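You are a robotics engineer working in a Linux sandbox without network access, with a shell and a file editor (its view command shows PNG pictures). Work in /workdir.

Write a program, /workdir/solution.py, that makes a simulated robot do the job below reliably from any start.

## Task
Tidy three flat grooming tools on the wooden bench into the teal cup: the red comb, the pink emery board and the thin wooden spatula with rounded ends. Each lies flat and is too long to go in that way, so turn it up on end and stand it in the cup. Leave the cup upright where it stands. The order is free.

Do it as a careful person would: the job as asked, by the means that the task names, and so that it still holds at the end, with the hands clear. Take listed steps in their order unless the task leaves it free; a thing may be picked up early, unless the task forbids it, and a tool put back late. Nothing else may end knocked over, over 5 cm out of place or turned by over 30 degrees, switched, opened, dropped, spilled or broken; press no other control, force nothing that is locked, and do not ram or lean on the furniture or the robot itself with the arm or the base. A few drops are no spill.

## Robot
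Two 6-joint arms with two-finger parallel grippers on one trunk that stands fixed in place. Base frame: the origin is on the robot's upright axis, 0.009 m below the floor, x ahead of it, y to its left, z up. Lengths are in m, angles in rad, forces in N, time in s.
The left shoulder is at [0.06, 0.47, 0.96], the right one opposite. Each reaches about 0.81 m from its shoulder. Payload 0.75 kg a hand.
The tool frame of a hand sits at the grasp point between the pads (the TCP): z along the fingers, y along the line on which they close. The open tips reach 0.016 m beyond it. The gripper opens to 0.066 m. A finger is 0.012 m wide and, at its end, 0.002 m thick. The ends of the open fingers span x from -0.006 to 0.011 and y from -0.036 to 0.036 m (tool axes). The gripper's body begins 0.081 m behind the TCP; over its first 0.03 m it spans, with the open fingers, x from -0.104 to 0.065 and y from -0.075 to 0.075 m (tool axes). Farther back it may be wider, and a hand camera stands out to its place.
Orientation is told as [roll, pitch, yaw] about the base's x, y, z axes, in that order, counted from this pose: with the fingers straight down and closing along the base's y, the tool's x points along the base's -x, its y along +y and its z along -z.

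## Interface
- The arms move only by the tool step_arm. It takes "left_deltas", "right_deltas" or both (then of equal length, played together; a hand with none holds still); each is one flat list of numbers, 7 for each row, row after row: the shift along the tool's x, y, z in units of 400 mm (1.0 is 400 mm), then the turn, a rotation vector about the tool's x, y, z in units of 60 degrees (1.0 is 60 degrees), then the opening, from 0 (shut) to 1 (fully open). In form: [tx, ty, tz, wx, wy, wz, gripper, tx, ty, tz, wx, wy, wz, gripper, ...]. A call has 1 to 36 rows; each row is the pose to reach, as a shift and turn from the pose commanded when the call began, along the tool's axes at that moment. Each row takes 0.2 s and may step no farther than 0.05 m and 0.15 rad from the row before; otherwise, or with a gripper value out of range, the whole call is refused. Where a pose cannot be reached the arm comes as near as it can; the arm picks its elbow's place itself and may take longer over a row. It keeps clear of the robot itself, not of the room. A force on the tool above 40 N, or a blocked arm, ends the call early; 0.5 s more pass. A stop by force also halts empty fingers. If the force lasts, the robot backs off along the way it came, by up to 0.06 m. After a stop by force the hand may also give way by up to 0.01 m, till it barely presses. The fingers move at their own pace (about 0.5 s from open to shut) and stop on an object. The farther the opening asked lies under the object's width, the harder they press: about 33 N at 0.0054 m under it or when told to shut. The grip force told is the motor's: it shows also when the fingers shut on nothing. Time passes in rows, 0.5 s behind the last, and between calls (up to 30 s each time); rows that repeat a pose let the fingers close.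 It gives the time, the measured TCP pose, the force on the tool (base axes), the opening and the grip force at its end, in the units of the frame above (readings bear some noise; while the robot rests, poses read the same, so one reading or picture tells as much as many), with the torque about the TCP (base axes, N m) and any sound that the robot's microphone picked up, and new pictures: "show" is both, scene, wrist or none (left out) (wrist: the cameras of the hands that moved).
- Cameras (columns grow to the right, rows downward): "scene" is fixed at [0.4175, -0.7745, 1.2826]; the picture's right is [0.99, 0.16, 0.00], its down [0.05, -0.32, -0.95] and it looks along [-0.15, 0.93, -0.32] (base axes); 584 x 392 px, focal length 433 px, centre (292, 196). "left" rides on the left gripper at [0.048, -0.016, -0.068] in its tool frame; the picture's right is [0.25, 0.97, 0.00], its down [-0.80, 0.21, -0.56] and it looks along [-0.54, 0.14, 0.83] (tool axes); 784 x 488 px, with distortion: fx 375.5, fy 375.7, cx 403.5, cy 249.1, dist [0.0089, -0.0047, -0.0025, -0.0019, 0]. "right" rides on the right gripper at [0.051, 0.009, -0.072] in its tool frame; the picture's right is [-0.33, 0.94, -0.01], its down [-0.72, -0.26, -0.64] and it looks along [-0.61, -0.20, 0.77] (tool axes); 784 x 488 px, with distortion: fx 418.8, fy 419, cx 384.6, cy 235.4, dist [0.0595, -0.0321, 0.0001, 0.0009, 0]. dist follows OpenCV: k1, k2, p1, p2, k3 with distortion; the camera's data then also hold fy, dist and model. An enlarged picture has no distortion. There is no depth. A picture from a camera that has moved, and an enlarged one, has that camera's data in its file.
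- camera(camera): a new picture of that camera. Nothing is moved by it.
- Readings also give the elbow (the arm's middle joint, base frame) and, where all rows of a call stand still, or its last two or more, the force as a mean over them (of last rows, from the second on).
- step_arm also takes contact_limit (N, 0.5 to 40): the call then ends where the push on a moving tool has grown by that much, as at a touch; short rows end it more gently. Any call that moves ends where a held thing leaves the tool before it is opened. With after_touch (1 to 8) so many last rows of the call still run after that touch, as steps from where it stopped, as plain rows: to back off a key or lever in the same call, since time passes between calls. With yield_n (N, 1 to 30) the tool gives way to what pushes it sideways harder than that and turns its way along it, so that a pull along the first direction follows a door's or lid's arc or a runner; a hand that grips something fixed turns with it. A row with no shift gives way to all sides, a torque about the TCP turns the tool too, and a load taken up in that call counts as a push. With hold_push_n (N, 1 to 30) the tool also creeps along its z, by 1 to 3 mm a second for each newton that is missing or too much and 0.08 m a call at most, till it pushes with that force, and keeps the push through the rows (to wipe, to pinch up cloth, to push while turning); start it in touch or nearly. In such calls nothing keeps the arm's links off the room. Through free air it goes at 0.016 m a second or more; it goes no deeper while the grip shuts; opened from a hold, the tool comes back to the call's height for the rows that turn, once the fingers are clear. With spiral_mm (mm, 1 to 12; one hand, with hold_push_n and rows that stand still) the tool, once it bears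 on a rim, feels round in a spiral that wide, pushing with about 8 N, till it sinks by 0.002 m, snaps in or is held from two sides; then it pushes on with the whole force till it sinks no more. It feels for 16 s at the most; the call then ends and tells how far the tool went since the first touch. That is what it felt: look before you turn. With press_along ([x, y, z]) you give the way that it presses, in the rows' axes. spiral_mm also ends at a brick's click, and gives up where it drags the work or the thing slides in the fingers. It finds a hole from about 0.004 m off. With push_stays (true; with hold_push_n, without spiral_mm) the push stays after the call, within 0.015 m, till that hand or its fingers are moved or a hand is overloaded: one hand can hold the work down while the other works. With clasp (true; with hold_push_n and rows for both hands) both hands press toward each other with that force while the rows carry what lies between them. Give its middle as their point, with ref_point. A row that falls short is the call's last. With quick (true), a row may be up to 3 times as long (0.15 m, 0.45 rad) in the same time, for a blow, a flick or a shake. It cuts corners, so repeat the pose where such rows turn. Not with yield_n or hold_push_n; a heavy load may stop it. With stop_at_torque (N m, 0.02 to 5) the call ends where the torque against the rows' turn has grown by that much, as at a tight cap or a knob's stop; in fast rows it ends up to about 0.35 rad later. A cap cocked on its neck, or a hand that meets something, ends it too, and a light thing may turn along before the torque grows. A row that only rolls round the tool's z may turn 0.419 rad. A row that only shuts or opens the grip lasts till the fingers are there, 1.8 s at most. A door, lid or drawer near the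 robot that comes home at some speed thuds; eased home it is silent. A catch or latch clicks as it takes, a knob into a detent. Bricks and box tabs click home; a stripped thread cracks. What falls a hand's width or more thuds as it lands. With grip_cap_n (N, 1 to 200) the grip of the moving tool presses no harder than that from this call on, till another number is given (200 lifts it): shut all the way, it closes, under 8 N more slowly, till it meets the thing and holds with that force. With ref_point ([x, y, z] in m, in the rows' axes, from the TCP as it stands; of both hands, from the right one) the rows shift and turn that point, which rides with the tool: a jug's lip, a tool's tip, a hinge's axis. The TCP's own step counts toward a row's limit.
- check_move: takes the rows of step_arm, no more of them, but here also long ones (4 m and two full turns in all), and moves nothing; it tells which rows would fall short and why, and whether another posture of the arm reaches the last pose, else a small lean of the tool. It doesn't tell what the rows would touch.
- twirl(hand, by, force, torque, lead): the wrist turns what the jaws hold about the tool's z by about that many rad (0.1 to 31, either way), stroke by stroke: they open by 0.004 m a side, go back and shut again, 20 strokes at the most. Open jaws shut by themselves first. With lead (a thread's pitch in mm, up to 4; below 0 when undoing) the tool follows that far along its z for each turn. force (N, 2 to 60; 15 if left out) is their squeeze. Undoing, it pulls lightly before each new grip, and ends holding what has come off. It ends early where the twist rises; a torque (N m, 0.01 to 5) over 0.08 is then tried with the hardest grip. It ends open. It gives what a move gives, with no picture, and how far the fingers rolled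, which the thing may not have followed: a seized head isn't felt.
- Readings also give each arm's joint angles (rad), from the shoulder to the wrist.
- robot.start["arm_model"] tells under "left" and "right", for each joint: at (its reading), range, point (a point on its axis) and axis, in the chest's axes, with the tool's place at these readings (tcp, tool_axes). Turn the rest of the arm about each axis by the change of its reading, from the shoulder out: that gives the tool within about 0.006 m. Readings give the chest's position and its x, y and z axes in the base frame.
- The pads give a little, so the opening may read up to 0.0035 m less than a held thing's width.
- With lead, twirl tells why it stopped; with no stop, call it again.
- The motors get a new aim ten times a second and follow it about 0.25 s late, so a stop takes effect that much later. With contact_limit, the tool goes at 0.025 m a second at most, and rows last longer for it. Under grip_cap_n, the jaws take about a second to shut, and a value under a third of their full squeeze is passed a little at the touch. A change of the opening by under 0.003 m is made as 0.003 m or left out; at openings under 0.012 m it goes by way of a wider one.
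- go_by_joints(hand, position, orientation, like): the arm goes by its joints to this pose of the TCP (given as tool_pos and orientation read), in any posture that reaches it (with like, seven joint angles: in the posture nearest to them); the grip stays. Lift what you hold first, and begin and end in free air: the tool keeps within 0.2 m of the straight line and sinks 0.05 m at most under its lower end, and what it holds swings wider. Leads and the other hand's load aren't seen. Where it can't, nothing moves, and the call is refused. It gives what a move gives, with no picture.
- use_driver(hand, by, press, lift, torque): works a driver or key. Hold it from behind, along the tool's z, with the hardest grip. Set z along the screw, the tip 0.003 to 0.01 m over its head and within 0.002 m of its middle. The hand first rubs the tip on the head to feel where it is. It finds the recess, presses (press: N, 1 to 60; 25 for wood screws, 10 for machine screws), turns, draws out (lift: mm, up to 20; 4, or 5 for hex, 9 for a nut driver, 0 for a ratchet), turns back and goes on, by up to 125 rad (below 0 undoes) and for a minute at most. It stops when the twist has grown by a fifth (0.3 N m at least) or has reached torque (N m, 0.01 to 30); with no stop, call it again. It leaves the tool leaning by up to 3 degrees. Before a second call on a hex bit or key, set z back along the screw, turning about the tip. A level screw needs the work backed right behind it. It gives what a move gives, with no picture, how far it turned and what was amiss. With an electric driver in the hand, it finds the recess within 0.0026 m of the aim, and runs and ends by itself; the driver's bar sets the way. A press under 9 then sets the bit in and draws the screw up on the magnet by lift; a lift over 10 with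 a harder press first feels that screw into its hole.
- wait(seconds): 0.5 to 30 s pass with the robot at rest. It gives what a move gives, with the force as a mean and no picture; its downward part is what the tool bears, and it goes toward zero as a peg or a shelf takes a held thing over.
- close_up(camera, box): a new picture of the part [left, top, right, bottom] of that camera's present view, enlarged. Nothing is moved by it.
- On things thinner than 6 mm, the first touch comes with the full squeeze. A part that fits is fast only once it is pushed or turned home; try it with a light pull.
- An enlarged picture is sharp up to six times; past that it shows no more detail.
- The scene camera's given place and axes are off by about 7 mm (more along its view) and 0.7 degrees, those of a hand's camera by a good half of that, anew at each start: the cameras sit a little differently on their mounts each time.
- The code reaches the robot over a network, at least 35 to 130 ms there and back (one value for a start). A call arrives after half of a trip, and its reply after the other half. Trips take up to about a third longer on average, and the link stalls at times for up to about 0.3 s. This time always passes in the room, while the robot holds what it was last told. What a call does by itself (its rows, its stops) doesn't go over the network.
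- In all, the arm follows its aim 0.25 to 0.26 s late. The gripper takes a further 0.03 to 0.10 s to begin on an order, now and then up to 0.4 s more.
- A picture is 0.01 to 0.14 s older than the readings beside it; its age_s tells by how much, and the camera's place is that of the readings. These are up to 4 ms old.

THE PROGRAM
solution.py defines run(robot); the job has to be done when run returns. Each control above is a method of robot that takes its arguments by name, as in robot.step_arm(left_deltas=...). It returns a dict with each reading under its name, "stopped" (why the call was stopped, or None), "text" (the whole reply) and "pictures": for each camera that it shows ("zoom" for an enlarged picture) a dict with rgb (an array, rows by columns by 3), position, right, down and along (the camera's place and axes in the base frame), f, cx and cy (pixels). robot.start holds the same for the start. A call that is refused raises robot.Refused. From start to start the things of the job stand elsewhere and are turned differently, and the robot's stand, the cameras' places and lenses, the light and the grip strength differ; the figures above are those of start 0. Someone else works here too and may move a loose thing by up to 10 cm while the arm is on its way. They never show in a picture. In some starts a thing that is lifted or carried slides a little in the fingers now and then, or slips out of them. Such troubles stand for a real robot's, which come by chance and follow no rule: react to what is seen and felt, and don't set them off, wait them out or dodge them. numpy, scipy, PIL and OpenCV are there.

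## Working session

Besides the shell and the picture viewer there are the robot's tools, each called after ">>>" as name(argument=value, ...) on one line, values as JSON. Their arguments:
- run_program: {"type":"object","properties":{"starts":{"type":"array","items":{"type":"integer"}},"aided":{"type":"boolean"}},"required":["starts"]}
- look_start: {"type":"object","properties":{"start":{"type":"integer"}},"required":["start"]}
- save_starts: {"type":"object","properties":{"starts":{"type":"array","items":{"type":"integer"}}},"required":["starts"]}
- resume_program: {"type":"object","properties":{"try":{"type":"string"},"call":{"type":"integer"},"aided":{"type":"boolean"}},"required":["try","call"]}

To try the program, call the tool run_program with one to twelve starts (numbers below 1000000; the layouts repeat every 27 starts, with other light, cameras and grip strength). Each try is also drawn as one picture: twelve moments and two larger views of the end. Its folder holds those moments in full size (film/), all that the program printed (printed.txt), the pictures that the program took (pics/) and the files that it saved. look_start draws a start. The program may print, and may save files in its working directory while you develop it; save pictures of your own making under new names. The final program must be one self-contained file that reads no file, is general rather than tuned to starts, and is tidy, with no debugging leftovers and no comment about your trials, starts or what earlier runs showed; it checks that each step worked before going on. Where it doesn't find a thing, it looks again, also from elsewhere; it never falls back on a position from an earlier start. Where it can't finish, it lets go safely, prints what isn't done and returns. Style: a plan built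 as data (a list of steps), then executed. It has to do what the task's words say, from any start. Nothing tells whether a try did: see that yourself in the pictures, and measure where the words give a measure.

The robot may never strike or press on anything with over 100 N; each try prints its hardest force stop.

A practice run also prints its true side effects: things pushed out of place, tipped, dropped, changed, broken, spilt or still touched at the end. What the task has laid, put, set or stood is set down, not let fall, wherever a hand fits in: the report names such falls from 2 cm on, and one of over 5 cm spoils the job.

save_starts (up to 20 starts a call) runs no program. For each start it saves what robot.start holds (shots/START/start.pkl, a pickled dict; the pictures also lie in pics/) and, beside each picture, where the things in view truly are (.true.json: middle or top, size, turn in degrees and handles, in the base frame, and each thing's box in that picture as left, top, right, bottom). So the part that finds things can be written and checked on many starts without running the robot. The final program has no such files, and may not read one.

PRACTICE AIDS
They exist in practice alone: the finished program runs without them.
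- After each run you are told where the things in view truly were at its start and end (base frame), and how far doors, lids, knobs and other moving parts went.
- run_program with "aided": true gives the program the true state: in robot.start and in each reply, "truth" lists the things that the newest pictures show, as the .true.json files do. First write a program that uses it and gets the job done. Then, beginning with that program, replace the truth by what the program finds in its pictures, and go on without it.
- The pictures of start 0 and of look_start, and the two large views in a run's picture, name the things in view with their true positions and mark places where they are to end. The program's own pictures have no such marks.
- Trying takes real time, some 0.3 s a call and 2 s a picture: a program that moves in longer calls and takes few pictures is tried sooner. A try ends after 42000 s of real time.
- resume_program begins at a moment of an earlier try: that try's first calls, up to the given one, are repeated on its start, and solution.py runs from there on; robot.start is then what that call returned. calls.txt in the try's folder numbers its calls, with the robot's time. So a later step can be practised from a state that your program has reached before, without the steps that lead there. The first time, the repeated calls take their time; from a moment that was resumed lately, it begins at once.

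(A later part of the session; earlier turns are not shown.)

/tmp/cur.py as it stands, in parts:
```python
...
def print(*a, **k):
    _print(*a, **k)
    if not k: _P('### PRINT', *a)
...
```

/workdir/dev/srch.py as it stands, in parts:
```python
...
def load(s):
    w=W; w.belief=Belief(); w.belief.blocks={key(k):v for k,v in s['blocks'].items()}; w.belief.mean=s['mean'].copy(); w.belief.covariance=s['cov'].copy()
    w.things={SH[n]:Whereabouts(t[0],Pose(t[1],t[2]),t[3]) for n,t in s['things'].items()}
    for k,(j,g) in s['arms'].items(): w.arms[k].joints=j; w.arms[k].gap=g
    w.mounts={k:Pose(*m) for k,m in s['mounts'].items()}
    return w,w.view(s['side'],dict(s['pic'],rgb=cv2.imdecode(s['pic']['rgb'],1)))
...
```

```bash
cd /workdir && md5sum solution.py && wc -l solution.py && ls runs | tail -12 && ls runs/023_start16 && cat runs/023_start16/printed.txt
```

```text
50dbcebe6f2bc6e752b0d9cb8921a407  solution.py
1575 solution.py
022_start195
022_start196
022_start198
022_start200
022_start201
022_start204
023_start16
023_start17
023_start18
023_start19
023_start20
023_start21
calls.txt
film
film.png
pics
printed.txt
solution.py
Setback in lift (comb): the left arm stopped: stopped in row 5 (left hand): the held thing left the tool; the commanded pose is now the measured one
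Setback in carry (spatula): the right arm stopped: stopped in row 9 (right hand): the held thing left the tool; the commanded pose is now the measured one
All three tools stand in the cup.
```

View /workdir/runs/023_start16/film.png

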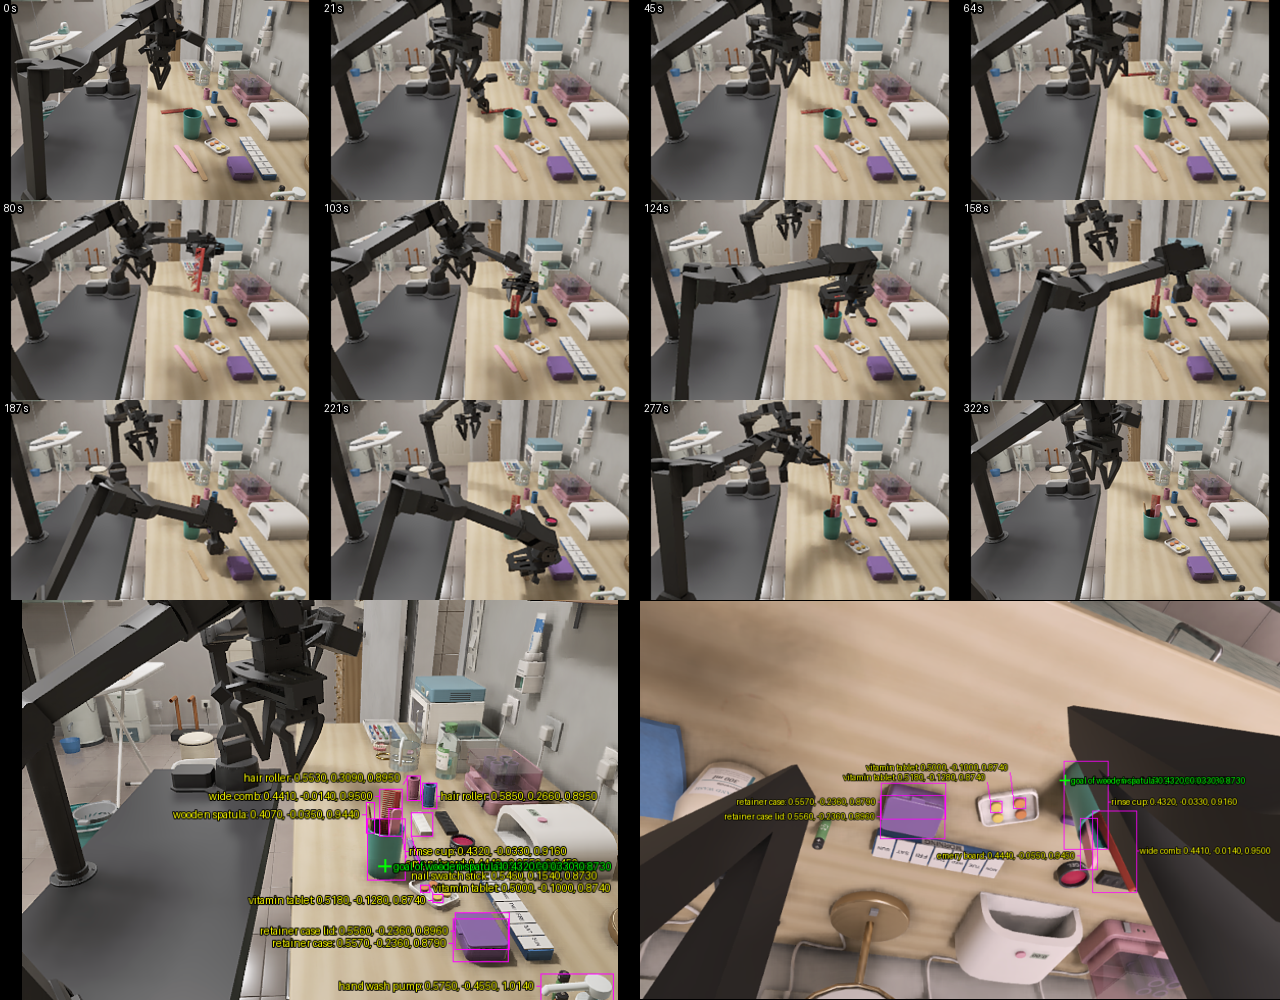

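```bash
cd /workdir && grep -n -i -B6 -A6 "left the tool" runs/023_start16/calls.txt | cut -c1-260; wc -l runs/023_start16/calls.txt; ls runs/023_start16/pics | tr '\n' ' '
```

```text
238 runs/023_start16/calls.txt
000_left.json 000_left.png 000_right.json 000_right.png 000_scene.json 000_scene.png 006_left.json 006_left.png 007_right.json 007_right.png 010_left.json 010_left.png 013_left.json 013_left.png 015_left.json 015_left.png 026_left.json 026_left.png 037_left.json 037_left.png 040_left.json 040_left.png 042_left.json 042_left.png 044_left.json 044_left.png 055_left.json 055_left.png 058_left.json 058_left.png 066_right.json 066_right.png 067_left.json 067_left.png 068_right.json 068_right.png 072_left.json 072_left.png 073_right.json 073_right.png 076_right.json 076_right.png 080_right.json 080_right.png 095_right.json 095_right.png 100_right.json 100_right.png 104_left.json 104_left.png 110_right.json 110_right.png 114_right.json 114_right.png 119_right.json 119_right.png 124_right.json 124_right.png 128_right.json 128_right.png 134_left.json 134_left.png 135_right.json 135_right.png 137_left.json 137_left.png 142_right.json 142_right.png 143_left.json 143_left.png 145_left.json 145_left.png 150_left.json 150_left.png 166_left.json 166_left.png 171_left.json 171_left.png 175_right.json 175_right.png 178_right.json 178_right.png 182_right.json 182_right.png 187_right.json 187_right.png 194_right.json 194_right.png 198_right.json 198_right.png 207_right.json 207_right.png 211_right.json 211_right.png 213_right.json 213_right.png 215_right.json 215_right.png 225_right.json 225_right.png 228_right.json 228_right.png 234_left.json 234_left.png 235_right.json 235_right.png 236_left.json 236_left.png 239_right.json 239_right.png 240_left.json 240_left.png 242_left.json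 242_left.png 245_left.json 245_left.png 262_left.json 262_left.png 267_left.json 267_left.png 270_right.json 270_right.png 273_left.json 273_left.png 274_right.json 274_right.png 
```

```bash
cd /workdir && cat src/g_job.py
```

```text
# ---------------------------------------------------------------- the job

class Job:
    """The steps. Each checks its own outcome and raises a Setback if it did not work."""

    def __init__(self, robot):
        self.world = World(robot)
        self.grasp = self.stand = self.spot = None
        self.failed_grasps, self.failed_stands, self.shifts = [], [], Counter()
        self.way_down = []
        for side in SIDES:
            self.world.look(side, robot.start["pictures"][side])

    @property
    def arm(self):
        return self.world.arms[self.grasp.side]

    def holding(self, tool):
        return self.world.place(tool) in SIDES and self.arm.gap > 0.002

    def hand_on_tool(self, tool):
        return self.world.pose(tool).inverse() @ self.world.hand(self.arm.side)

    def standing_hand(self, tool, height):
        return self.stand.tool(tool, self.world.pose(CUP).place, height) @ self.hand_on_tool(tool)

    def tip(self, tool):
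        """Where the held tool's tip is, from the middle of the cup's foot."""
        return self.world.pose(tool).apply(tip_of(tool) * self.world.scale(tool)) - self.world.pose(CUP).place

    def swing(self, side, hand):
        """Take a hand through the free air to a pose."""
        world, arm = self.world, self.world.arms[side]
        if max(world.hand(side).gap_to(hand)) > 0.03:
            arm.anchor()
            arm.follow(route(world, side, hand, world.hand(side).inverse().apply(blades(world, side)[::9])))

    def descend(self, hand, step, exactly=False):
        """Move the working hand along a line among the things, and note the way back."""
        self.way_down.append(self.arm.pose)
        (self.arm.settle if exactly else self.arm.glide)(self.world.reading(self.arm.side, hand), step)

    def rise(self, tool):
        """Go up until the hand and its load clear what stands in the cup."""
        world, side = self.world, self.arm.side
        load = self.hand_on_tool(tool).inverse().apply(tip_of(tool)) if self.holding(tool) else FINGER_CORNER
        self.way_down = []
        self.arm.glide(world.reading(side, raised(world, side, world.hand(side), load)), 0.02)

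    def require(self, *shapes, failure=Setback):
        for shape in shapes:
            if self.world.place(shape) is None:
                raise failure(f"the {shape.name} is not to be seen")

    def check_grip(self, tool):
        if abs(self.arm.gap + 0.001 - tool.width) > 0.004:
            raise Setback("it is not between the fingers")

    def inspect(self, tool, sides, may_hide=False):
        """See how the tool sits in the fingers now, for it may slide."""
        self.check_grip(tool)
        for slide in (spread([3, 0.2, 1], [1, 3, 0.3]), spread([10, 1, 3], [8, 20, 2])):
            self.world.belief.loosen(tool, slide)
            if any([tool in self.world.look(side) for side in sides]):
                return
            sides = list(SIDES)
        if not may_hide:
            raise Setback("it is not to be seen in the fingers")

    def watch(self, side, other_hands, wanted):
        """Look at the cup with a free hand, from one side after another until a wanted thing shows."""
        for hand in watch_poses(self.world, side, other_hands)[:7:3]:
            self.swing(side, hand)
            if wanted in self.world.look(side):
                return True
        return False

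    def clear_hands(self, _):
        for side, arm in self.world.arms.items():
            arm.opening = FULL_GAP
            self.swing(side, rest_pose(side))
        for side in SIDES:
            self.world.look(side)

    def locate(self, tool):
        """Look from one place after another until the tool and the cup are known."""
        for side, hand in lookouts(self.world):
            if self.world.place(CUP) and self.world.place(tool):
                break
            if self.world.place(tool) != side:
                if not self.holding(tool):
                    self.swing(opposite(side), rest_pose(opposite(side)))
                if arms_apart(self.world, side, hand, [self.world.hand(opposite(side))]) > 0.06:
                    self.swing(side, hand)
                    self.world.look(side)
        self.require(CUP, tool, failure=Impasse)

    def choose(self, tool):
        """Choose a grasp by an end. A tool that is hemmed in gets extra steps, to lay it elsewhere first."""
        world = self.world
        take, cost = best_take(world, tool, self.failed_grasps)
        if cost > HEMMED_IN and self.shifts[tool] < 4:
            for shift, shift_cost in rank_grasps(world, tool, SHIFT_GRASPS, self.failed_grasps)[:30:5]:
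                spot = choose_spot(world, tool, shift) if shift_cost < cost - 0.5 else None
                if spot:
                    self.grasp, self.spot = shift, spot
                    self.shifts[tool] += 1
                    return SHIFT
        if take is None:
            world.lose(tool)
            raise Impasse("neither hand can take it from where it lies")
        self.grasp, self.spot = take, None
        return ()

    def approach(self, tool):
        """Bring the open fingers down astride the tool, looking again on the way."""
        world, grasp = self.world, self.grasp
        planned = grasp_path(world, tool, grasp, world.pose(tool))
        self.failed_grasps.append(planned[0])
        self.swing(opposite(grasp.side), rest_pose(opposite(grasp.side)))
        self.swing(grasp.side, planned[-1])
        self.arm.opening = tool.width + FINGER_ROOM
        for station in (2, 1, 0):
            if tool not in world.look(grasp.side) and station == 0:
                world.lose(tool)
            self.require(tool, CUP)
            path = grasp_path(world, tool, grasp, world.pose(tool))
            distance, angle = planned[0].gap_to(path[0])
            if distance > 0.03 or angle > 0.3 or cup_clearance(world, tool, path) < 0.004:
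                raise Setback("things have moved")
            if station:
                self.descend(path[station], 0.012 * station, exactly=True)
        self.descend(path[0].shifted(0.008 * UP), 0.003)

    def pinch(self, tool):
        """Touch the bench, make sure that the tool lies between the fingers, and shut them."""
        world, side = self.world, self.arm.side
        touched = self.arm.feel_down(0.014)
        if tool not in world.look(side):
            raise Setback("it is not to be seen between the fingers")
        lying = world.pose(tool)
        along, across, above = (self.grasp.facing(lying).inverse() @ world.hand(side)).apply(FINGER_CORNER)
        if abs(along + tool.length / 2 - self.grasp.inset) > 0.01 or abs(across) > 0.008 or above > 0.006:
            raise Setback("the fingers came down beside the place")
        if touched:
            world.note_touch(side)
        self.arm.grip(0.0)
        self.check_grip(tool)
        self.failed_grasps.pop()
        self.spot = self.spot or lying
        lean = angle_about(world.hand(side).axes[:, 1], world.hand(side).axes[:, 2], -UP)
        world.assume(tool, Whereabouts(side, Pose(FINGER_CORNER, leaning(0, lean).T), along),
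                     spread([2, 1, 1.5], [4, 2, 1.5]) + abs(self.grasp.skew) * spread([6, 0, 0], [0, 0, 6]))
        self.grasp = replace(self.grasp, skew=0.0)

    def lift(self, tool):
        self.arm.glide(self.arm.pose.shifted(0.03 * UP), 0.008)
        self.inspect(tool, [self.arm.side])
        self.rise(tool)
        self.check_grip(tool)

    def carry(self, tool):
        """Turn the tool up on end above the cup, bring the other hand to watch, and think again on what it sees."""
        world, side, self.stand = self.world, self.arm.side, None
        for _ in range(4):
            self.check_grip(tool)
            self.require(CUP)
            present = self.stand
            self.stand = choose_stand(world, tool, side, self.hand_on_tool(tool), present, self.failed_stands)
            hands = [self.standing_hand(tool, height) for height in STAND_HEIGHTS]
            distance, angle = world.hand(side).gap_to(hands[0])
            if present and distance < 0.03 and angle < 0.25:
                return
            self.swing(opposite(side), rest_pose(opposite(side)))
            self.swing(side, hands[0])
            world.belief.loosen(tool, spread([4, 0.5, 1], [2, 5, 1]))
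            if not self.watch(opposite(side), hands, CUP):
                self.failed_stands.append(self.stand)
                world.lose(CUP)
        raise Setback("things do not keep still")

    def lower(self, tool):
        """Steer the tip into the cup and feel for the floor."""
        side, watcher = self.arm.side, opposite(self.arm.side)
        self.failed_stands.append(self.stand)
        for height in (TRAVEL_HEIGHT, 0.115, 0.085, 0.024):
            self.inspect(tool, [side, watcher] if height > CUP.height else [watcher], may_hide=height < CUP.height / 2)
            self.require(CUP)
            lined_up = self.standing_hand(tool, self.tip(tool)[2])
            if self.world.hand(side).gap_to(lined_up)[0] > (0.04 if height == TRAVEL_HEIGHT else 0.02):
                raise Setback("things have moved")
            self.descend(lined_up, 0.015, exactly=True)
            self.descend(self.standing_hand(tool, height), 0.008)
        for _ in range(3):
            if not self.arm.feel_down(self.tip(tool)[2] + 0.006) or self.tip(tool)[2] < CUP_FLOOR + 0.007:
                break
        self.inspect(tool, [watcher], may_hide=True)
        self.require(CUP)
        tip = self.tip(tool)
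        if np.hypot(*tip[:2]) > CUP.corner or tip[2] > CUP_FLOOR + 0.018:
            raise Setback("its tip did not reach the cup's floor")
        self.failed_stands = []

    def release(self, tool):
        """Open a little, and back away the way the fingers point."""
        standing = self.world.bench().inverse() @ self.world.pose(tool)
        self.world.assume(tool, Whereabouts(IN_CUP, standing), STANDING_DOUBT)
        self.arm.grip(self.arm.gap + 0.013)
        self.arm.glide(self.arm.pose.shifted(-0.035 * self.arm.pose.axes[:, 2] + 0.015 * UP), 0.01)
        self.rise(tool)
        self.arm.opening = FULL_GAP

    def confirm(self, tool):
        """See the tool stand in the upright cup."""
        world, side = self.world, self.arm.side
        seen = tool in world.look(opposite(side))
        self.require(CUP)
        if not self.watch(side, [world.hand(opposite(side))], CUP if seen else tool) and not seen:
            world.lose(tool)
        if world.place(tool) != IN_CUP:
            raise Setback("it is not to be seen in the cup")

    def lay_down(self, tool):
        """Lay the held tool flat on the chosen spot, or where it lay."""
        world, side = self.world, self.arm.side
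        path = grasp_path(world, tool, self.grasp, self.spot)
        self.swing(opposite(side), rest_pose(opposite(side)))
        self.swing(side, path[-1])
        self.descend(path[1], 0.015, exactly=True)
        self.descend(path[0].shifted(0.008 * UP), 0.003)
        self.arm.feel_down(0.016)
        world.assume(tool, Whereabouts(ON_BENCH, world.bench().inverse() @ self.spot), LYING_DOUBT)
        self.arm.grip(tool.width + FINGER_ROOM)
        self.arm.glide(self.arm.pose.shifted(0.025 * UP))
        if tool not in world.look(side):
            world.lose(tool)
        self.rise(tool)

    def back_out(self, tool):
        """Bring the working hand into free air by the way it came."""
        if self.grasp is None:
            return
        if not self.holding(tool):
            if self.world.place(tool) in SIDES:
                self.world.lose(tool)
            if self.arm.opening == 0:
                self.arm.grip(tool.width + FINGER_ROOM / 2)
        for pose in reversed(self.way_down):
            if pose.place[2] > self.arm.pose.place[2] + 0.005:
                self.arm.glide(pose, 0.012)
        self.rise(tool)
        if not self.holding(tool):
            self.arm.opening = FULL_GAP


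@dataclass(frozen=True)
class Step:
    action: str
    tool: Shape = None


FETCH = ("locate", "choose", "approach", "pinch", "lift")
SHIFT = ("approach", "pinch", "lift", "lay_down", "locate", "choose")
STAND = ("carry", "lower", "release", "confirm")
TRIES, ROUNDS = 6, 2


def steps(actions, tool):
    return [Step(action, tool) for action in actions]


def make_plan(tools):
    return [Step("clear_hands"), *(step for tool in tools for step in steps(FETCH + STAND, tool)), Step("clear_hands")]


def remedy(job, tool, setbacks):
    """The actions that follow so many setbacks with one tool."""
    if setbacks >= TRIES + 3:
        return ()
    if tool is None:
        return ("clear_hands",)
    afresh = FETCH + STAND if setbacks < TRIES else ()
    if not job.holding(tool):
        return ("back_out", *afresh)
    if afresh and setbacks % 3 and job.grasp.inset == END_INSET:
        return ("back_out", "locate", *STAND)
    return ("back_out", "lay_down", *afresh)


def execute(job, plan):
    """Work through the steps. After a setback, that tool's steps are planned anew."""
    queue, setbacks = list(plan), Counter()
    while queue:
        step = queue.pop(0)
        if job.world.place(step.tool) == IN_CUP and step.action not in ("back_out", "confirm"):
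            continue
        try:
            actions = getattr(job, step.action)(step.tool) or ()
        except Setback as setback:
            print(f"Setback in {step.action}{f' ({step.tool.name})' if step.tool else ''}: {setback}")
            setbacks[step.tool] = max(setbacks[step.tool] + 1, TRIES * isinstance(setback, Impasse))
            queue = list(itertools.dropwhile(lambda later: later.tool is step.tool, queue))
            actions = remedy(job, step.tool, setbacks[step.tool])
        queue[:0] = steps(actions, step.tool)


def run(robot):
    job, missing = Job(robot), TOOLS
    for _ in range(ROUNDS):
        execute(job, make_plan(missing))
        missing = [tool for tool in TOOLS if job.world.place(tool) != IN_CUP]
        if not missing:
            print("All three tools stand in the cup.")
            return
    print(f"Not done: {', '.join(tool.name for tool in missing)} not stood in the cup.")
```

```bash
cd /workdir && sed -n 150,185p runs/023_start16/calls.txt | cut -c1-220; for n in 182 187 194 198 207 211; do python3 -c "
import json;d=json.load(open('runs/023_start16/pics/${n}_right.json'));print($n,{k:d[k] for k in d if k in ('position','along','time_s','age_s')})"; done
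python3 -c "
from PIL import Image
ims=[Image.open(f'runs/023_start16/pics/{n}_right.png').resize((588,366)) for n in (187,194,198,207,211,213)]
W=Image.new('RGB',(588*2,366*3))
for i,m in enumerate(ims): W.paste(m,((i%2)*588,(i//2)*366))
W.save('/tmp/s16.png')"
```

```text
150 203.6 s camera
151 205.6 s step_arm
152 206.6 s step_arm
153 207.6 s step_arm
154 207.7 s camera
155 209.5 s step_arm
156 210.5 s step_arm
157 211.4 s step_arm
158 211.5 s camera
159 213.9 s step_arm
160 214.9 s step_arm
161 215.8 s step_arm
162 216.9 s step_arm
163 217.8 s step_arm
164 218.7 s step_arm
165 218.8 s camera
166 220.8 s step_arm
167 222.4 s step_arm
168 222.4 s camera
169 225.1 s step_arm
170 228.1 s step_arm
171 229.8 s step_arm
172 230.8 s step_arm
173 231.6 s go_by_joints
174 235.3 s step_arm
175 239.1 s step_arm
176 239.1 s camera
177 244.2 s step_arm
178 248.0 s step_arm
179 248.0 s camera
180 250.3 s step_arm
181 250.4 s camera
182 252.2 s step_arm
183 252.3 s camera
184 254.6 s step_arm
185 255.5 s step_arm
182 {'position': [0.4452, -0.3288, 0.9889], 'along': [-0.1138, 0.8874, -0.4469], 'age_s': 0.117}
187 {'position': [0.4457, -0.3301, 0.95], 'along': [-0.1114, 0.8863, -0.4495], 'age_s': 0.098}
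194 {'position': [0.4499, -0.333, 0.9259], 'along': [-0.1086, 0.8862, -0.4505], 'age_s': 0.111}
198 {'position': [0.4514, -0.3329, 0.9534], 'along': [-0.1036, 0.8838, -0.4563], 'age_s': 0.095}
207 {'position': [0.226, -0.1461, 1.2316], 'along': [0.5613, -0.0327, -0.827], 'age_s': 0.114}
211 {'position': [0.514, -0.3664, 1.1118], 'along': [-0.2848, 0.8513, -0.4408], 'age_s': 0.104}
```

View /tmp/s16.png

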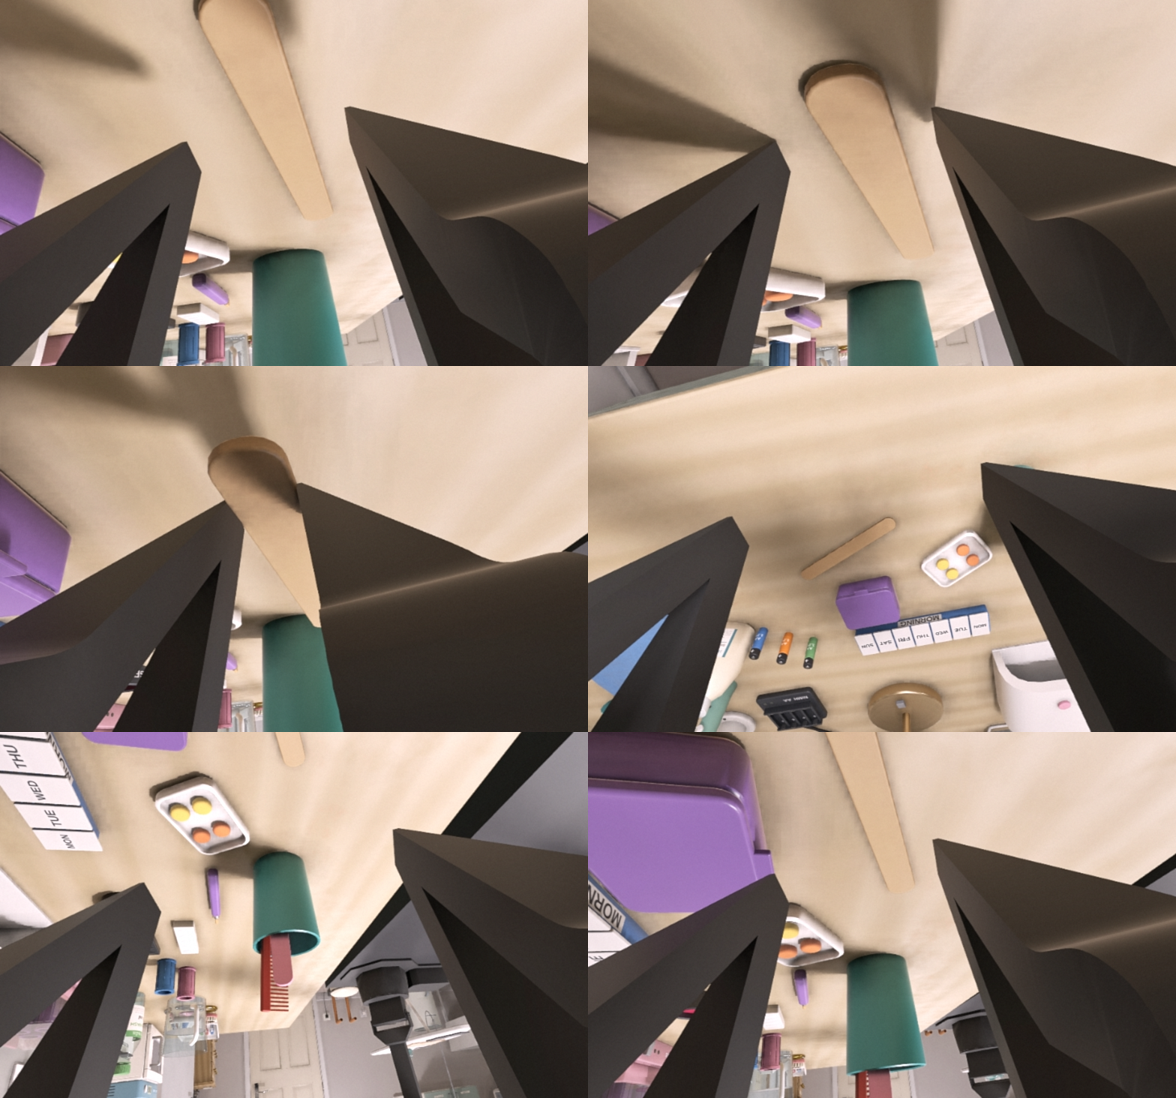

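>>> run_program(starts=[22,23,24,25,26])

```text
start 22: the program ran to its end; ended at 258 s after 181 calls; force stops 0; side effects: none; picture: runs/024_start22/film.png
truly, at the start (base frame, m): wide comb middle [0.375, 0.184, 0.866], turned 104.0 degrees; rinse cup middle [0.429, -0.055, 0.914], turned 17.0 degrees; emery board middle [0.39, -0.19, 0.866], turned -10.0 degrees; wooden spatula middle [0.513, -0.296, 0.866], turned 170.0 degrees; gel brush middle [0.553, -0.07, 0.87], turned -81.0 degrees; vitamin tablet middle [0.588, -0.213, 0.871], turned -99.0 degrees; vitamin tablet middle [0.586, -0.247, 0.871], turned -95.0 degrees; pill dish middle [0.593, -0.23, 0.87], turned -94.0 degrees; retainer case lid middle [0.584, -0.339, 0.893], turned to -0.0 degrees (shut 0.0, open 115.0); vitamin tablet middle [0.61, -0.215, 0.871], turned -88.0 degrees; vitamin tablet middle [0.607, -0.249, 0.871], turned -89.0 degrees; retainer case middle [0.585, -0.339, 0.877], turned -94.0 degrees; morning monday lid middle [0.673, -0.196, 0.888], turned to -0.0 degrees (shut 0.0, open 120.0); morning tuesday lid middle [0.671, -0.226, 0.888], turned to -0.0 degrees (shut 0.0, open 120.0)
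truly, at the end (base frame, m): wide comb middle [0.436, -0.033, 0.947], turned 75.0 degrees; rinse cup middle [0.43, -0.054, 0.914], turned 16.0 degrees; emery board middle [0.441, -0.076, 0.942], turned -158.0 degrees; wooden spatula middle [0.406, -0.06, 0.942], turned -79.0 degrees; retainer case lid middle [0.584, -0.339, 0.893], turned to -0.0 degrees (shut 0.0, open 115.0)
truly, parts that move: retainer case lid turns from 0 (shut) to 115 (open) degrees: -0 at the start, -0 to -0 on the way, -0 at the end; morning monday lid turns from 0 (shut) to 120 (open) degrees: -0 at the start, -0 to -0 on the way, -0 at the end; morning tuesday lid turns from 0 (shut) to 120 (open) degrees: -0 at the start, -0 to -0 on the way, -0 at the end; toiletries cupboard door turns from 0 (shut) to 95 (open) degrees: 0 at the start, 0 to 0 on the way, 0 at the end; roller heater switch turns from 0 (shut) to 20 (open) degrees: 0 at the start, 0 to 0 on the way, 0 at the end; morning wednesday lid turns from 0 (shut) to 120 (open) degrees: -0 at the start, -0 to -0 on the way, -0 at the end; morning thursday lid turns from 0 (shut) to 120 (open) degrees: -0 at the start, -0 to -0 on the way, -0 at the end; morning friday lid turns from 0 (shut) to 120 (open) degrees: -0 at the start, -0 to -0 on the way, -0 at the end
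All three tools stand in the cup.

start 23: the program ran to its end; ended at 354 s after 258 calls; force stops 0; side effects: none; picture: runs/024_start23/film.png
truly, at the start (base frame, m): wide comb middle [0.51, 0.228, 0.865], turned 113.0 degrees; rinse cup middle [0.389, 0.141, 0.912], turned 144.0 degrees; emery board middle [0.402, -0.054, 0.865], turned -53.0 degrees; wooden spatula middle [0.397, -0.202, 0.864], turned -38.0 degrees; gel brush middle [0.566, 0.011, 0.868], turned -123.0 degrees; vitamin tablet middle [0.598, -0.103, 0.87], turned -91.0 degrees; nail swatch stick middle [0.59, 0.16, 0.869], turned -86.0 degrees; vitamin tablet middle [0.601, -0.138, 0.87], turned -86.0 degrees; pill dish middle [0.607, -0.119, 0.868], turned -86.0 degrees; retainer case lid middle [0.615, -0.229, 0.892], turned to -0.0 degrees (shut 0.0, open 115.0); vitamin tablet middle [0.622, -0.101, 0.87], turned -79.0 degrees
truly, at the end (base frame, m): wide comb middle [0.411, 0.138, 0.945], turned -8.0 degrees; rinse cup middle [0.389, 0.142, 0.912], turned 144.0 degrees; emery board middle [0.387, 0.118, 0.94], turned -179.0 degrees; wooden spatula middle [0.364, 0.141, 0.94], turned 99.0 degrees
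truly, parts that move: retainer case lid turns from 0 (shut) to 115 (open) degrees: -0 at the start, -0 to -0 on the way, -0 at the end; hand wash pump slides from 0 (shut) to 13 (open) mm: -0 at the start, -0 to -0 on the way, -0 at the end; roller heater switch turns from 0 (shut) to 20 (open) degrees: 0 at the start, 0 to 0 on the way, 0 at the end; roller heater lid turns from 0 (shut) to 95 (open) degrees: -0 at the start, -0 to -0 on the way, -0 at the end; ultrasonic cleaner start button slides from 0 (shut) to 3 (open) mm: -0 at the start, -0 to -0 on the way, -0 at the end; morning monday lid turns from 0 (shut) to 120 (open) degrees: -0 at the start, -0 to -0 on the way, -0 at the end; morning tuesday lid turns from 0 (shut) to 120 (open) degrees: -0 at the start, -0 to -0 on the way, -0 at the end; morning wednesday lid turns from 0 (shut) to 120 (open) degrees: -0 at the start, -0 to -0 on the way, -0 at the end
Setback in approach (comb): the comb is not to be seen
Setback in lift (comb): the left arm stopped: stopped in row 5 (left hand): the held thing left the tool; the commanded pose is now the measured one
All three tools stand in the cup.

start 24: the program ran to its end; ended at 266 s after 197 calls; force stops 0; side effects: none; picture: runs/024_start24/film.png
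truly, at the start (base frame, m): wide comb middle [0.433, 0.171, 0.871], turned 171.0 degrees; rinse cup middle [0.494, 0.035, 0.919], turned 149.0 degrees; emery board middle [0.372, -0.091, 0.871], turned -115.0 degrees; wooden spatula middle [0.339, -0.248, 0.871], turned -110.0 degrees; gel brush middle [0.558, -0.083, 0.875], turned -107.0 degrees; vitamin tablet middle [0.579, -0.197, 0.877], turned -97.0 degrees; vitamin tablet middle [0.578, -0.232, 0.877], turned -93.0 degrees; pill dish middle [0.586, -0.214, 0.875], turned -92.0 degrees; retainer case lid middle [0.581, -0.324, 0.898], turned to -0.0 degrees (shut 0.0, open 115.0); vitamin tablet middle [0.602, -0.197, 0.877], turned -86.0 degrees; vitamin tablet middle [0.601, -0.234, 0.877], turned -87.0 degrees; retainer case middle [0.581, -0.324, 0.882], turned -92.0 degrees; nail swatch stick middle [0.578, 0.069, 0.875], turned -98.0 degrees; morning tuesday lid middle [0.663, -0.206, 0.893], turned to -0.0 degrees (shut 0.0, open 120.0); morning monday lid middle [0.664, -0.175, 0.893], turned to -0.0 degrees (shut 0.0, open 120.0); morning wednesday lid middle [0.662, -0.236, 0.893], turned to -0.0 degrees (shut 0.0, open 120.0)
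truly, at the end (base frame, m): wide comb middle [0.496, 0.056, 0.952], turned 86.0 degrees; rinse cup middle [0.495, 0.035, 0.919], turned 148.0 degrees; emery board middle [0.504, 0.012, 0.947], turned 15.0 degrees; wooden spatula middle [0.472, 0.025, 0.947], turned 111.0 degrees; retainer case lid middle [0.581, -0.324, 0.898], turned to -0.0 degrees (shut 0.0, open 115.0); hand wash pump middle [0.58, -0.544, 1.017], slid to -0.0 (shut 0.0, open 0.013)
truly, parts that move: retainer case lid turns from 0 (shut) to 115 (open) degrees: -0 at the start, -0 to -0 on the way, -0 at the end; morning tuesday lid turns from 0 (shut) to 120 (open) degrees: -0 at the start, -0 to -0 on the way, -0 at the end; morning monday lid turns from 0 (shut) to 120 (open) degrees: -0 at the start, -0 to -0 on the way, -0 at the end; morning wednesday lid turns from 0 (shut) to 120 (open) degrees: -0 at the start, -0 to -0 on the way, -0 at the end; morning thursday lid turns from 0 (shut) to 120 (open) degrees: -0 at the start, -0 to -0 on the way, -0 at the end; hand wash pump slides from 0 (shut) to 13 (open) mm: -0 at the start, -0 to -0 on the way, -0 at the end; roller heater switch turns from 0 (shut) to 20 (open) degrees: 0 at the start, 0 to 0 on the way, 0 at the end; nail lamp start button slides from 0 (shut) to 3 (open) mm: -0 at the start, -0 to -0 on the way, -0 at the end
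Setback in approach (comb): the comb is not to be seen
All three tools stand in the cup.

start 25: the program ran to its end; ended at 267 s after 184 calls; force stops 0; side effects: none; picture: runs/024_start25/film.png
truly, at the start (base frame, m): wide comb middle [0.396, 0.154, 0.87], turned 1.0 degrees; rinse cup middle [0.378, -0.102, 0.918], turned 87.0 degrees; emery board middle [0.379, -0.212, 0.87], turned 49.0 degrees; wooden spatula middle [0.405, -0.296, 0.87], turned -86.0 degrees; retainer case lid middle [0.553, -0.359, 0.899], turned to -0.0 degrees (shut 0.0, open 115.0); vitamin tablet middle [0.537, -0.214, 0.875], turned -72.0 degrees; vitamin tablet middle [0.551, -0.245, 0.875], turned -67.0 degrees; pill dish middle [0.55, -0.226, 0.874], turned -67.0 degrees; retainer case middle [0.554, -0.359, 0.882], turned -96.0 degrees; vitamin tablet middle [0.557, -0.205, 0.875], turned -60.0 degrees; gel brush middle [0.523, -0.116, 0.874], turned -123.0 degrees; vitamin tablet middle [0.572, -0.237, 0.875], turned -61.0 degrees; hand wash pump middle [0.539, -0.578, 1.016], slid to -0.0 (shut 0.0, open 0.013); morning thursday lid middle [0.637, -0.307, 0.891], turned to -0.0 degrees (shut 0.0, open 120.0); morning friday lid middle [0.634, -0.336, 0.891], turned to -0.0 degrees (shut 0.0, open 120.0); morning wednesday lid middle [0.64, -0.279, 0.891], turned to -0.0 degrees (shut 0.0, open 120.0)
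truly, at the end (base frame, m): wide comb middle [0.384, -0.081, 0.951], turned 79.0 degrees; rinse cup middle [0.379, -0.102, 0.918], turned 88.0 degrees; emery board middle [0.355, -0.107, 0.947], turned 101.0 degrees; wooden spatula middle [0.391, -0.124, 0.946], turned -156.0 degrees; retainer case lid middle [0.553, -0.359, 0.899], turned to -0.0 degrees (shut 0.0, open 115.0); vitamin tablet middle [0.537, -0.214, 0.875], turned -72.0 degrees; vitamin tablet middle [0.551, -0.245, 0.875], turned -67.0 degrees; pill dish middle [0.55, -0.226, 0.874], turned -67.0 degrees; gel brush middle [0.523, -0.116, 0.874], turned -123.0 degrees; retainer case middle [0.554, -0.359, 0.882], turned -96.0 degrees; vitamin tablet middle [0.557, -0.205, 0.875], turned -60.0 degrees; hand wash pump middle [0.539, -0.578, 1.016], slid to -0.0 (shut 0.0, open 0.013); vitamin tablet middle [0.572, -0.237, 0.875], turned -61.0 degrees
truly, parts that move: retainer case lid turns from 0 (shut) to 115 (open) degrees: -0 at the start, -0 to -0 on the way, -0 at the end; hand wash pump slides from 0 (shut) to 13 (open) mm: -0 at the start, -0 to -0 on the way, -0 at the end; morning thursday lid turns from 0 (shut) to 120 (open) degrees: -0 at the start, -0 to -0 on the way, -0 at the end; morning friday lid turns from 0 (shut) to 120 (open) degrees: -0 at the start, -0 to -0 on the way, -0 at the end; morning wednesday lid turns from 0 (shut) to 120 (open) degrees: -0 at the start, -0 to -0 on the way, -0 at the end; roller heater switch turns from 0 (shut) to 20 (open) degrees: 0 at the start, 0 to 0 on the way, 0 at the end; roller heater lid turns from 0 (shut) to 95 (open) degrees: -0 at the start, -0 to -0 on the way, -0 at the end; morning monday lid turns from 0 (shut) to 120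 (open) degrees: -0 at the start, -0 to -0 on the way, -0 at the end
All three tools stand in the cup.

start 26: the program ran to its end; ended at 297 s after 201 calls; force stops 0; side effects: none; picture: runs/024_start26/film.png
truly, at the start (base frame, m): wide comb middle [0.445, 0.276, 0.864], turned -139.0 degrees; rinse cup middle [0.333, 0.121, 0.912], turned 132.0 degrees; emery board middle [0.443, -0.194, 0.864], turned 1.0 degrees; wooden spatula middle [0.418, -0.202, 0.864], turned -177.0 degrees; vitamin tablet middle [0.518, -0.137, 0.869], turned -114.0 degrees; vitamin tablet middle [0.531, -0.105, 0.869], turned -118.0 degrees; gel brush middle [0.517, 0.035, 0.868], turned -76.0 degrees; pill dish middle [0.532, -0.123, 0.868], turned -113.0 degrees; vitamin tablet middle [0.539, -0.147, 0.869], turned -107.0 degrees; vitamin tablet middle [0.552, -0.114, 0.869], turned -107.0 degrees; nail swatch stick middle [0.554, 0.149, 0.868], turned -89.0 degrees; retainer case lid middle [0.557, -0.241, 0.891], turned to -0.0 degrees (shut 0.0, open 115.0); retainer case middle [0.558, -0.241, 0.875], turned -89.0 degrees; hair roller middle [0.565, 0.304, 0.89], turned -89.0 degrees; hair roller middle [0.596, 0.26, 0.89], turned -89.0 degrees; nail swatch stick middle [0.614, 0.15, 0.868], turned -89.0 degrees
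truly, at the end (base frame, m): wide comb middle [0.343, 0.141, 0.945], turned 74.0 degrees; rinse cup middle [0.335, 0.122, 0.912], turned 133.0 degrees; emery board middle [0.345, 0.099, 0.94], turned -156.0 degrees; wooden spatula middle [0.308, 0.12, 0.94], turned -83.0 degrees; hand wash pump middle [0.571, -0.461, 1.01], slid to -0.0 (shut 0.0, open 0.013); retainer case lid middle [0.557, -0.241, 0.891], turned to -0.0 degrees (shut 0.0, open 115.0); hair roller middle [0.565, 0.304, 0.89], turned -89.0 degrees; retainer case middle [0.558, -0.241, 0.875], turned -89.0 degrees; vitamin tablet middle [0.518, -0.137, 0.869], turned -114.0 degrees
truly, parts that move: retainer case lid turns from 0 (shut) to 115 (open) degrees: -0 at the start, -0 to -0 on the way, -0 at the end; morning tuesday lid turns from 0 (shut) to 120 (open) degrees: -0 at the start, -0 to -0 on the way, -0 at the end; morning monday lid turns from 0 (shut) to 120 (open) degrees: -0 at the start, -0 to -0 on the way, -0 at the end; hand wash pump slides from 0 (shut) to 13 (open) mm: -0 at the start, -0 to -0 on the way, -0 at the end; roller heater lid turns from 0 (shut) to 95 (open) degrees: -0 at the start, -0 to -0 on the way, -0 at the end; roller heater switch turns from 0 (shut) to 20 (open) degrees: 0 at the start, 0 to 0 on the way, 0 at the end; morning wednesday lid turns from 0 (shut) to 120 (open) degrees: -0 at the start, -0 to -0 on the way, -0 at the end; morning thursday lid turns from 0 (shut) to 120 (open) degrees: -0 at the start, -0 to -0 on the way, -0 at the end
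Setback in approach (comb): the comb is not to be seen
All three tools stand in the cup.
```

```bash
cd /workdir && ls runs/024_start22/film && python3 - <<'E'
from PIL import Image, ImageDraw
import glob
ds=[f'runs/023_start{n}' for n in range(16,22)]+[f'runs/024_start{n}' for n in range(22,27)]
W=Image.new('RGB',(4*400,3*400))
for i,d in enumerate(ds):
    fs=sorted(f for f in glob.glob(d+'/film/*') if f.endswith(('.png','.jpg')))
    sc=[f for f in fs if 'end' not in f.split('/')[-1]]
    m=Image.open(sc[-1]).convert('RGB'); 
    print(d,sc[-1],m.size)
    w,h=m.size
    m=m.crop((int(w*.33),0,w,h)).resize((400,400))
    ImageDraw.Draw(m).text((4,385),d.split('_')[-1],fill=(255,255,0))
    W.paste(m,((i%4)*400,(i//4)*400))
W.save('/tmp/ends.png')
E
for d in runs/023_start* runs/024_start*; do echo "== $d $(md5sum < $d/solution.py | cut -c1-8)"; cut -c1-110 $d/printed.txt; echo; done; md5sum solution.py
```

```text
00_0s.png
01_20s.png
02_37s.png
03_55s.png
04_73s.png
05_92s.png
06_114s.png
07_138s.png
08_164s.png
09_194s.png
10_230s.png
11_258s.png
runs/023_start16 runs/023_start16/film/11_322s.png (640, 400)
runs/023_start17 runs/023_start17/film/11_300s.png (640, 400)
runs/023_start18 runs/023_start18/film/11_300s.png (640, 400)
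runs/023_start19 runs/023_start19/film/11_258s.png (640, 400)
runs/023_start20 runs/023_start20/film/11_309s.png (640, 400)
runs/023_start21 runs/023_start21/film/11_284s.png (640, 400)
runs/024_start22 runs/024_start22/film/11_258s.png (640, 400)
runs/024_start23 runs/024_start23/film/11_354s.png (640, 400)
runs/024_start24 runs/024_start24/film/11_266s.png (640, 400)
runs/024_start25 runs/024_start25/film/11_267s.png (640, 400)
runs/024_start26 runs/024_start26/film/11_297s.png (640, 400)
== runs/023_start16 50dbcebe
Setback in lift (comb): the left arm stopped: stopped in row 5 (left hand): the held thing left the tool; the 
Setback in carry (spatula): the right arm stopped: stopped in row 9 (right hand): the held thing left the tool
All three tools stand in the cup.

== runs/023_start17 50dbcebe
Setback in approach (comb): the comb is not to be seen
All three tools stand in the cup.

== runs/023_start18 50dbcebe
Setback in lift (comb): the left arm stopped: stopped in row 6 (left hand): the held thing left the tool; the 
All three tools stand in the cup.

== runs/023_start19 50dbcebe
All three tools stand in the cup.

== runs/023_start20 50dbcebe
Setback in lift (comb): the left arm stopped: stopped in row 5 (left hand): the held thing left the tool; the 
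All three tools stand in the cup.

== runs/023_start21 50dbcebe
Setback in approach (comb): the comb is not to be seen
All three tools stand in the cup.

== runs/024_start22 50dbcebe
All three tools stand in the cup.

== runs/024_start23 50dbcebe
Setback in approach (comb): the comb is not to be seen
Setback in lift (comb): the left arm stopped: stopped in row 5 (left hand): the held thing left the tool; the 
All three tools stand in the cup.

== runs/024_start24 50dbcebe
Setback in approach (comb): the comb is not to be seen
All three tools stand in the cup.

== runs/024_start25 50dbcebe
All three tools stand in the cup.

== runs/024_start26 50dbcebe
Setback in approach (comb): the comb is not to be seen
All three tools stand in the cup.

50dbcebe6f2bc6e752b0d9cb8921a407  solution.py
```

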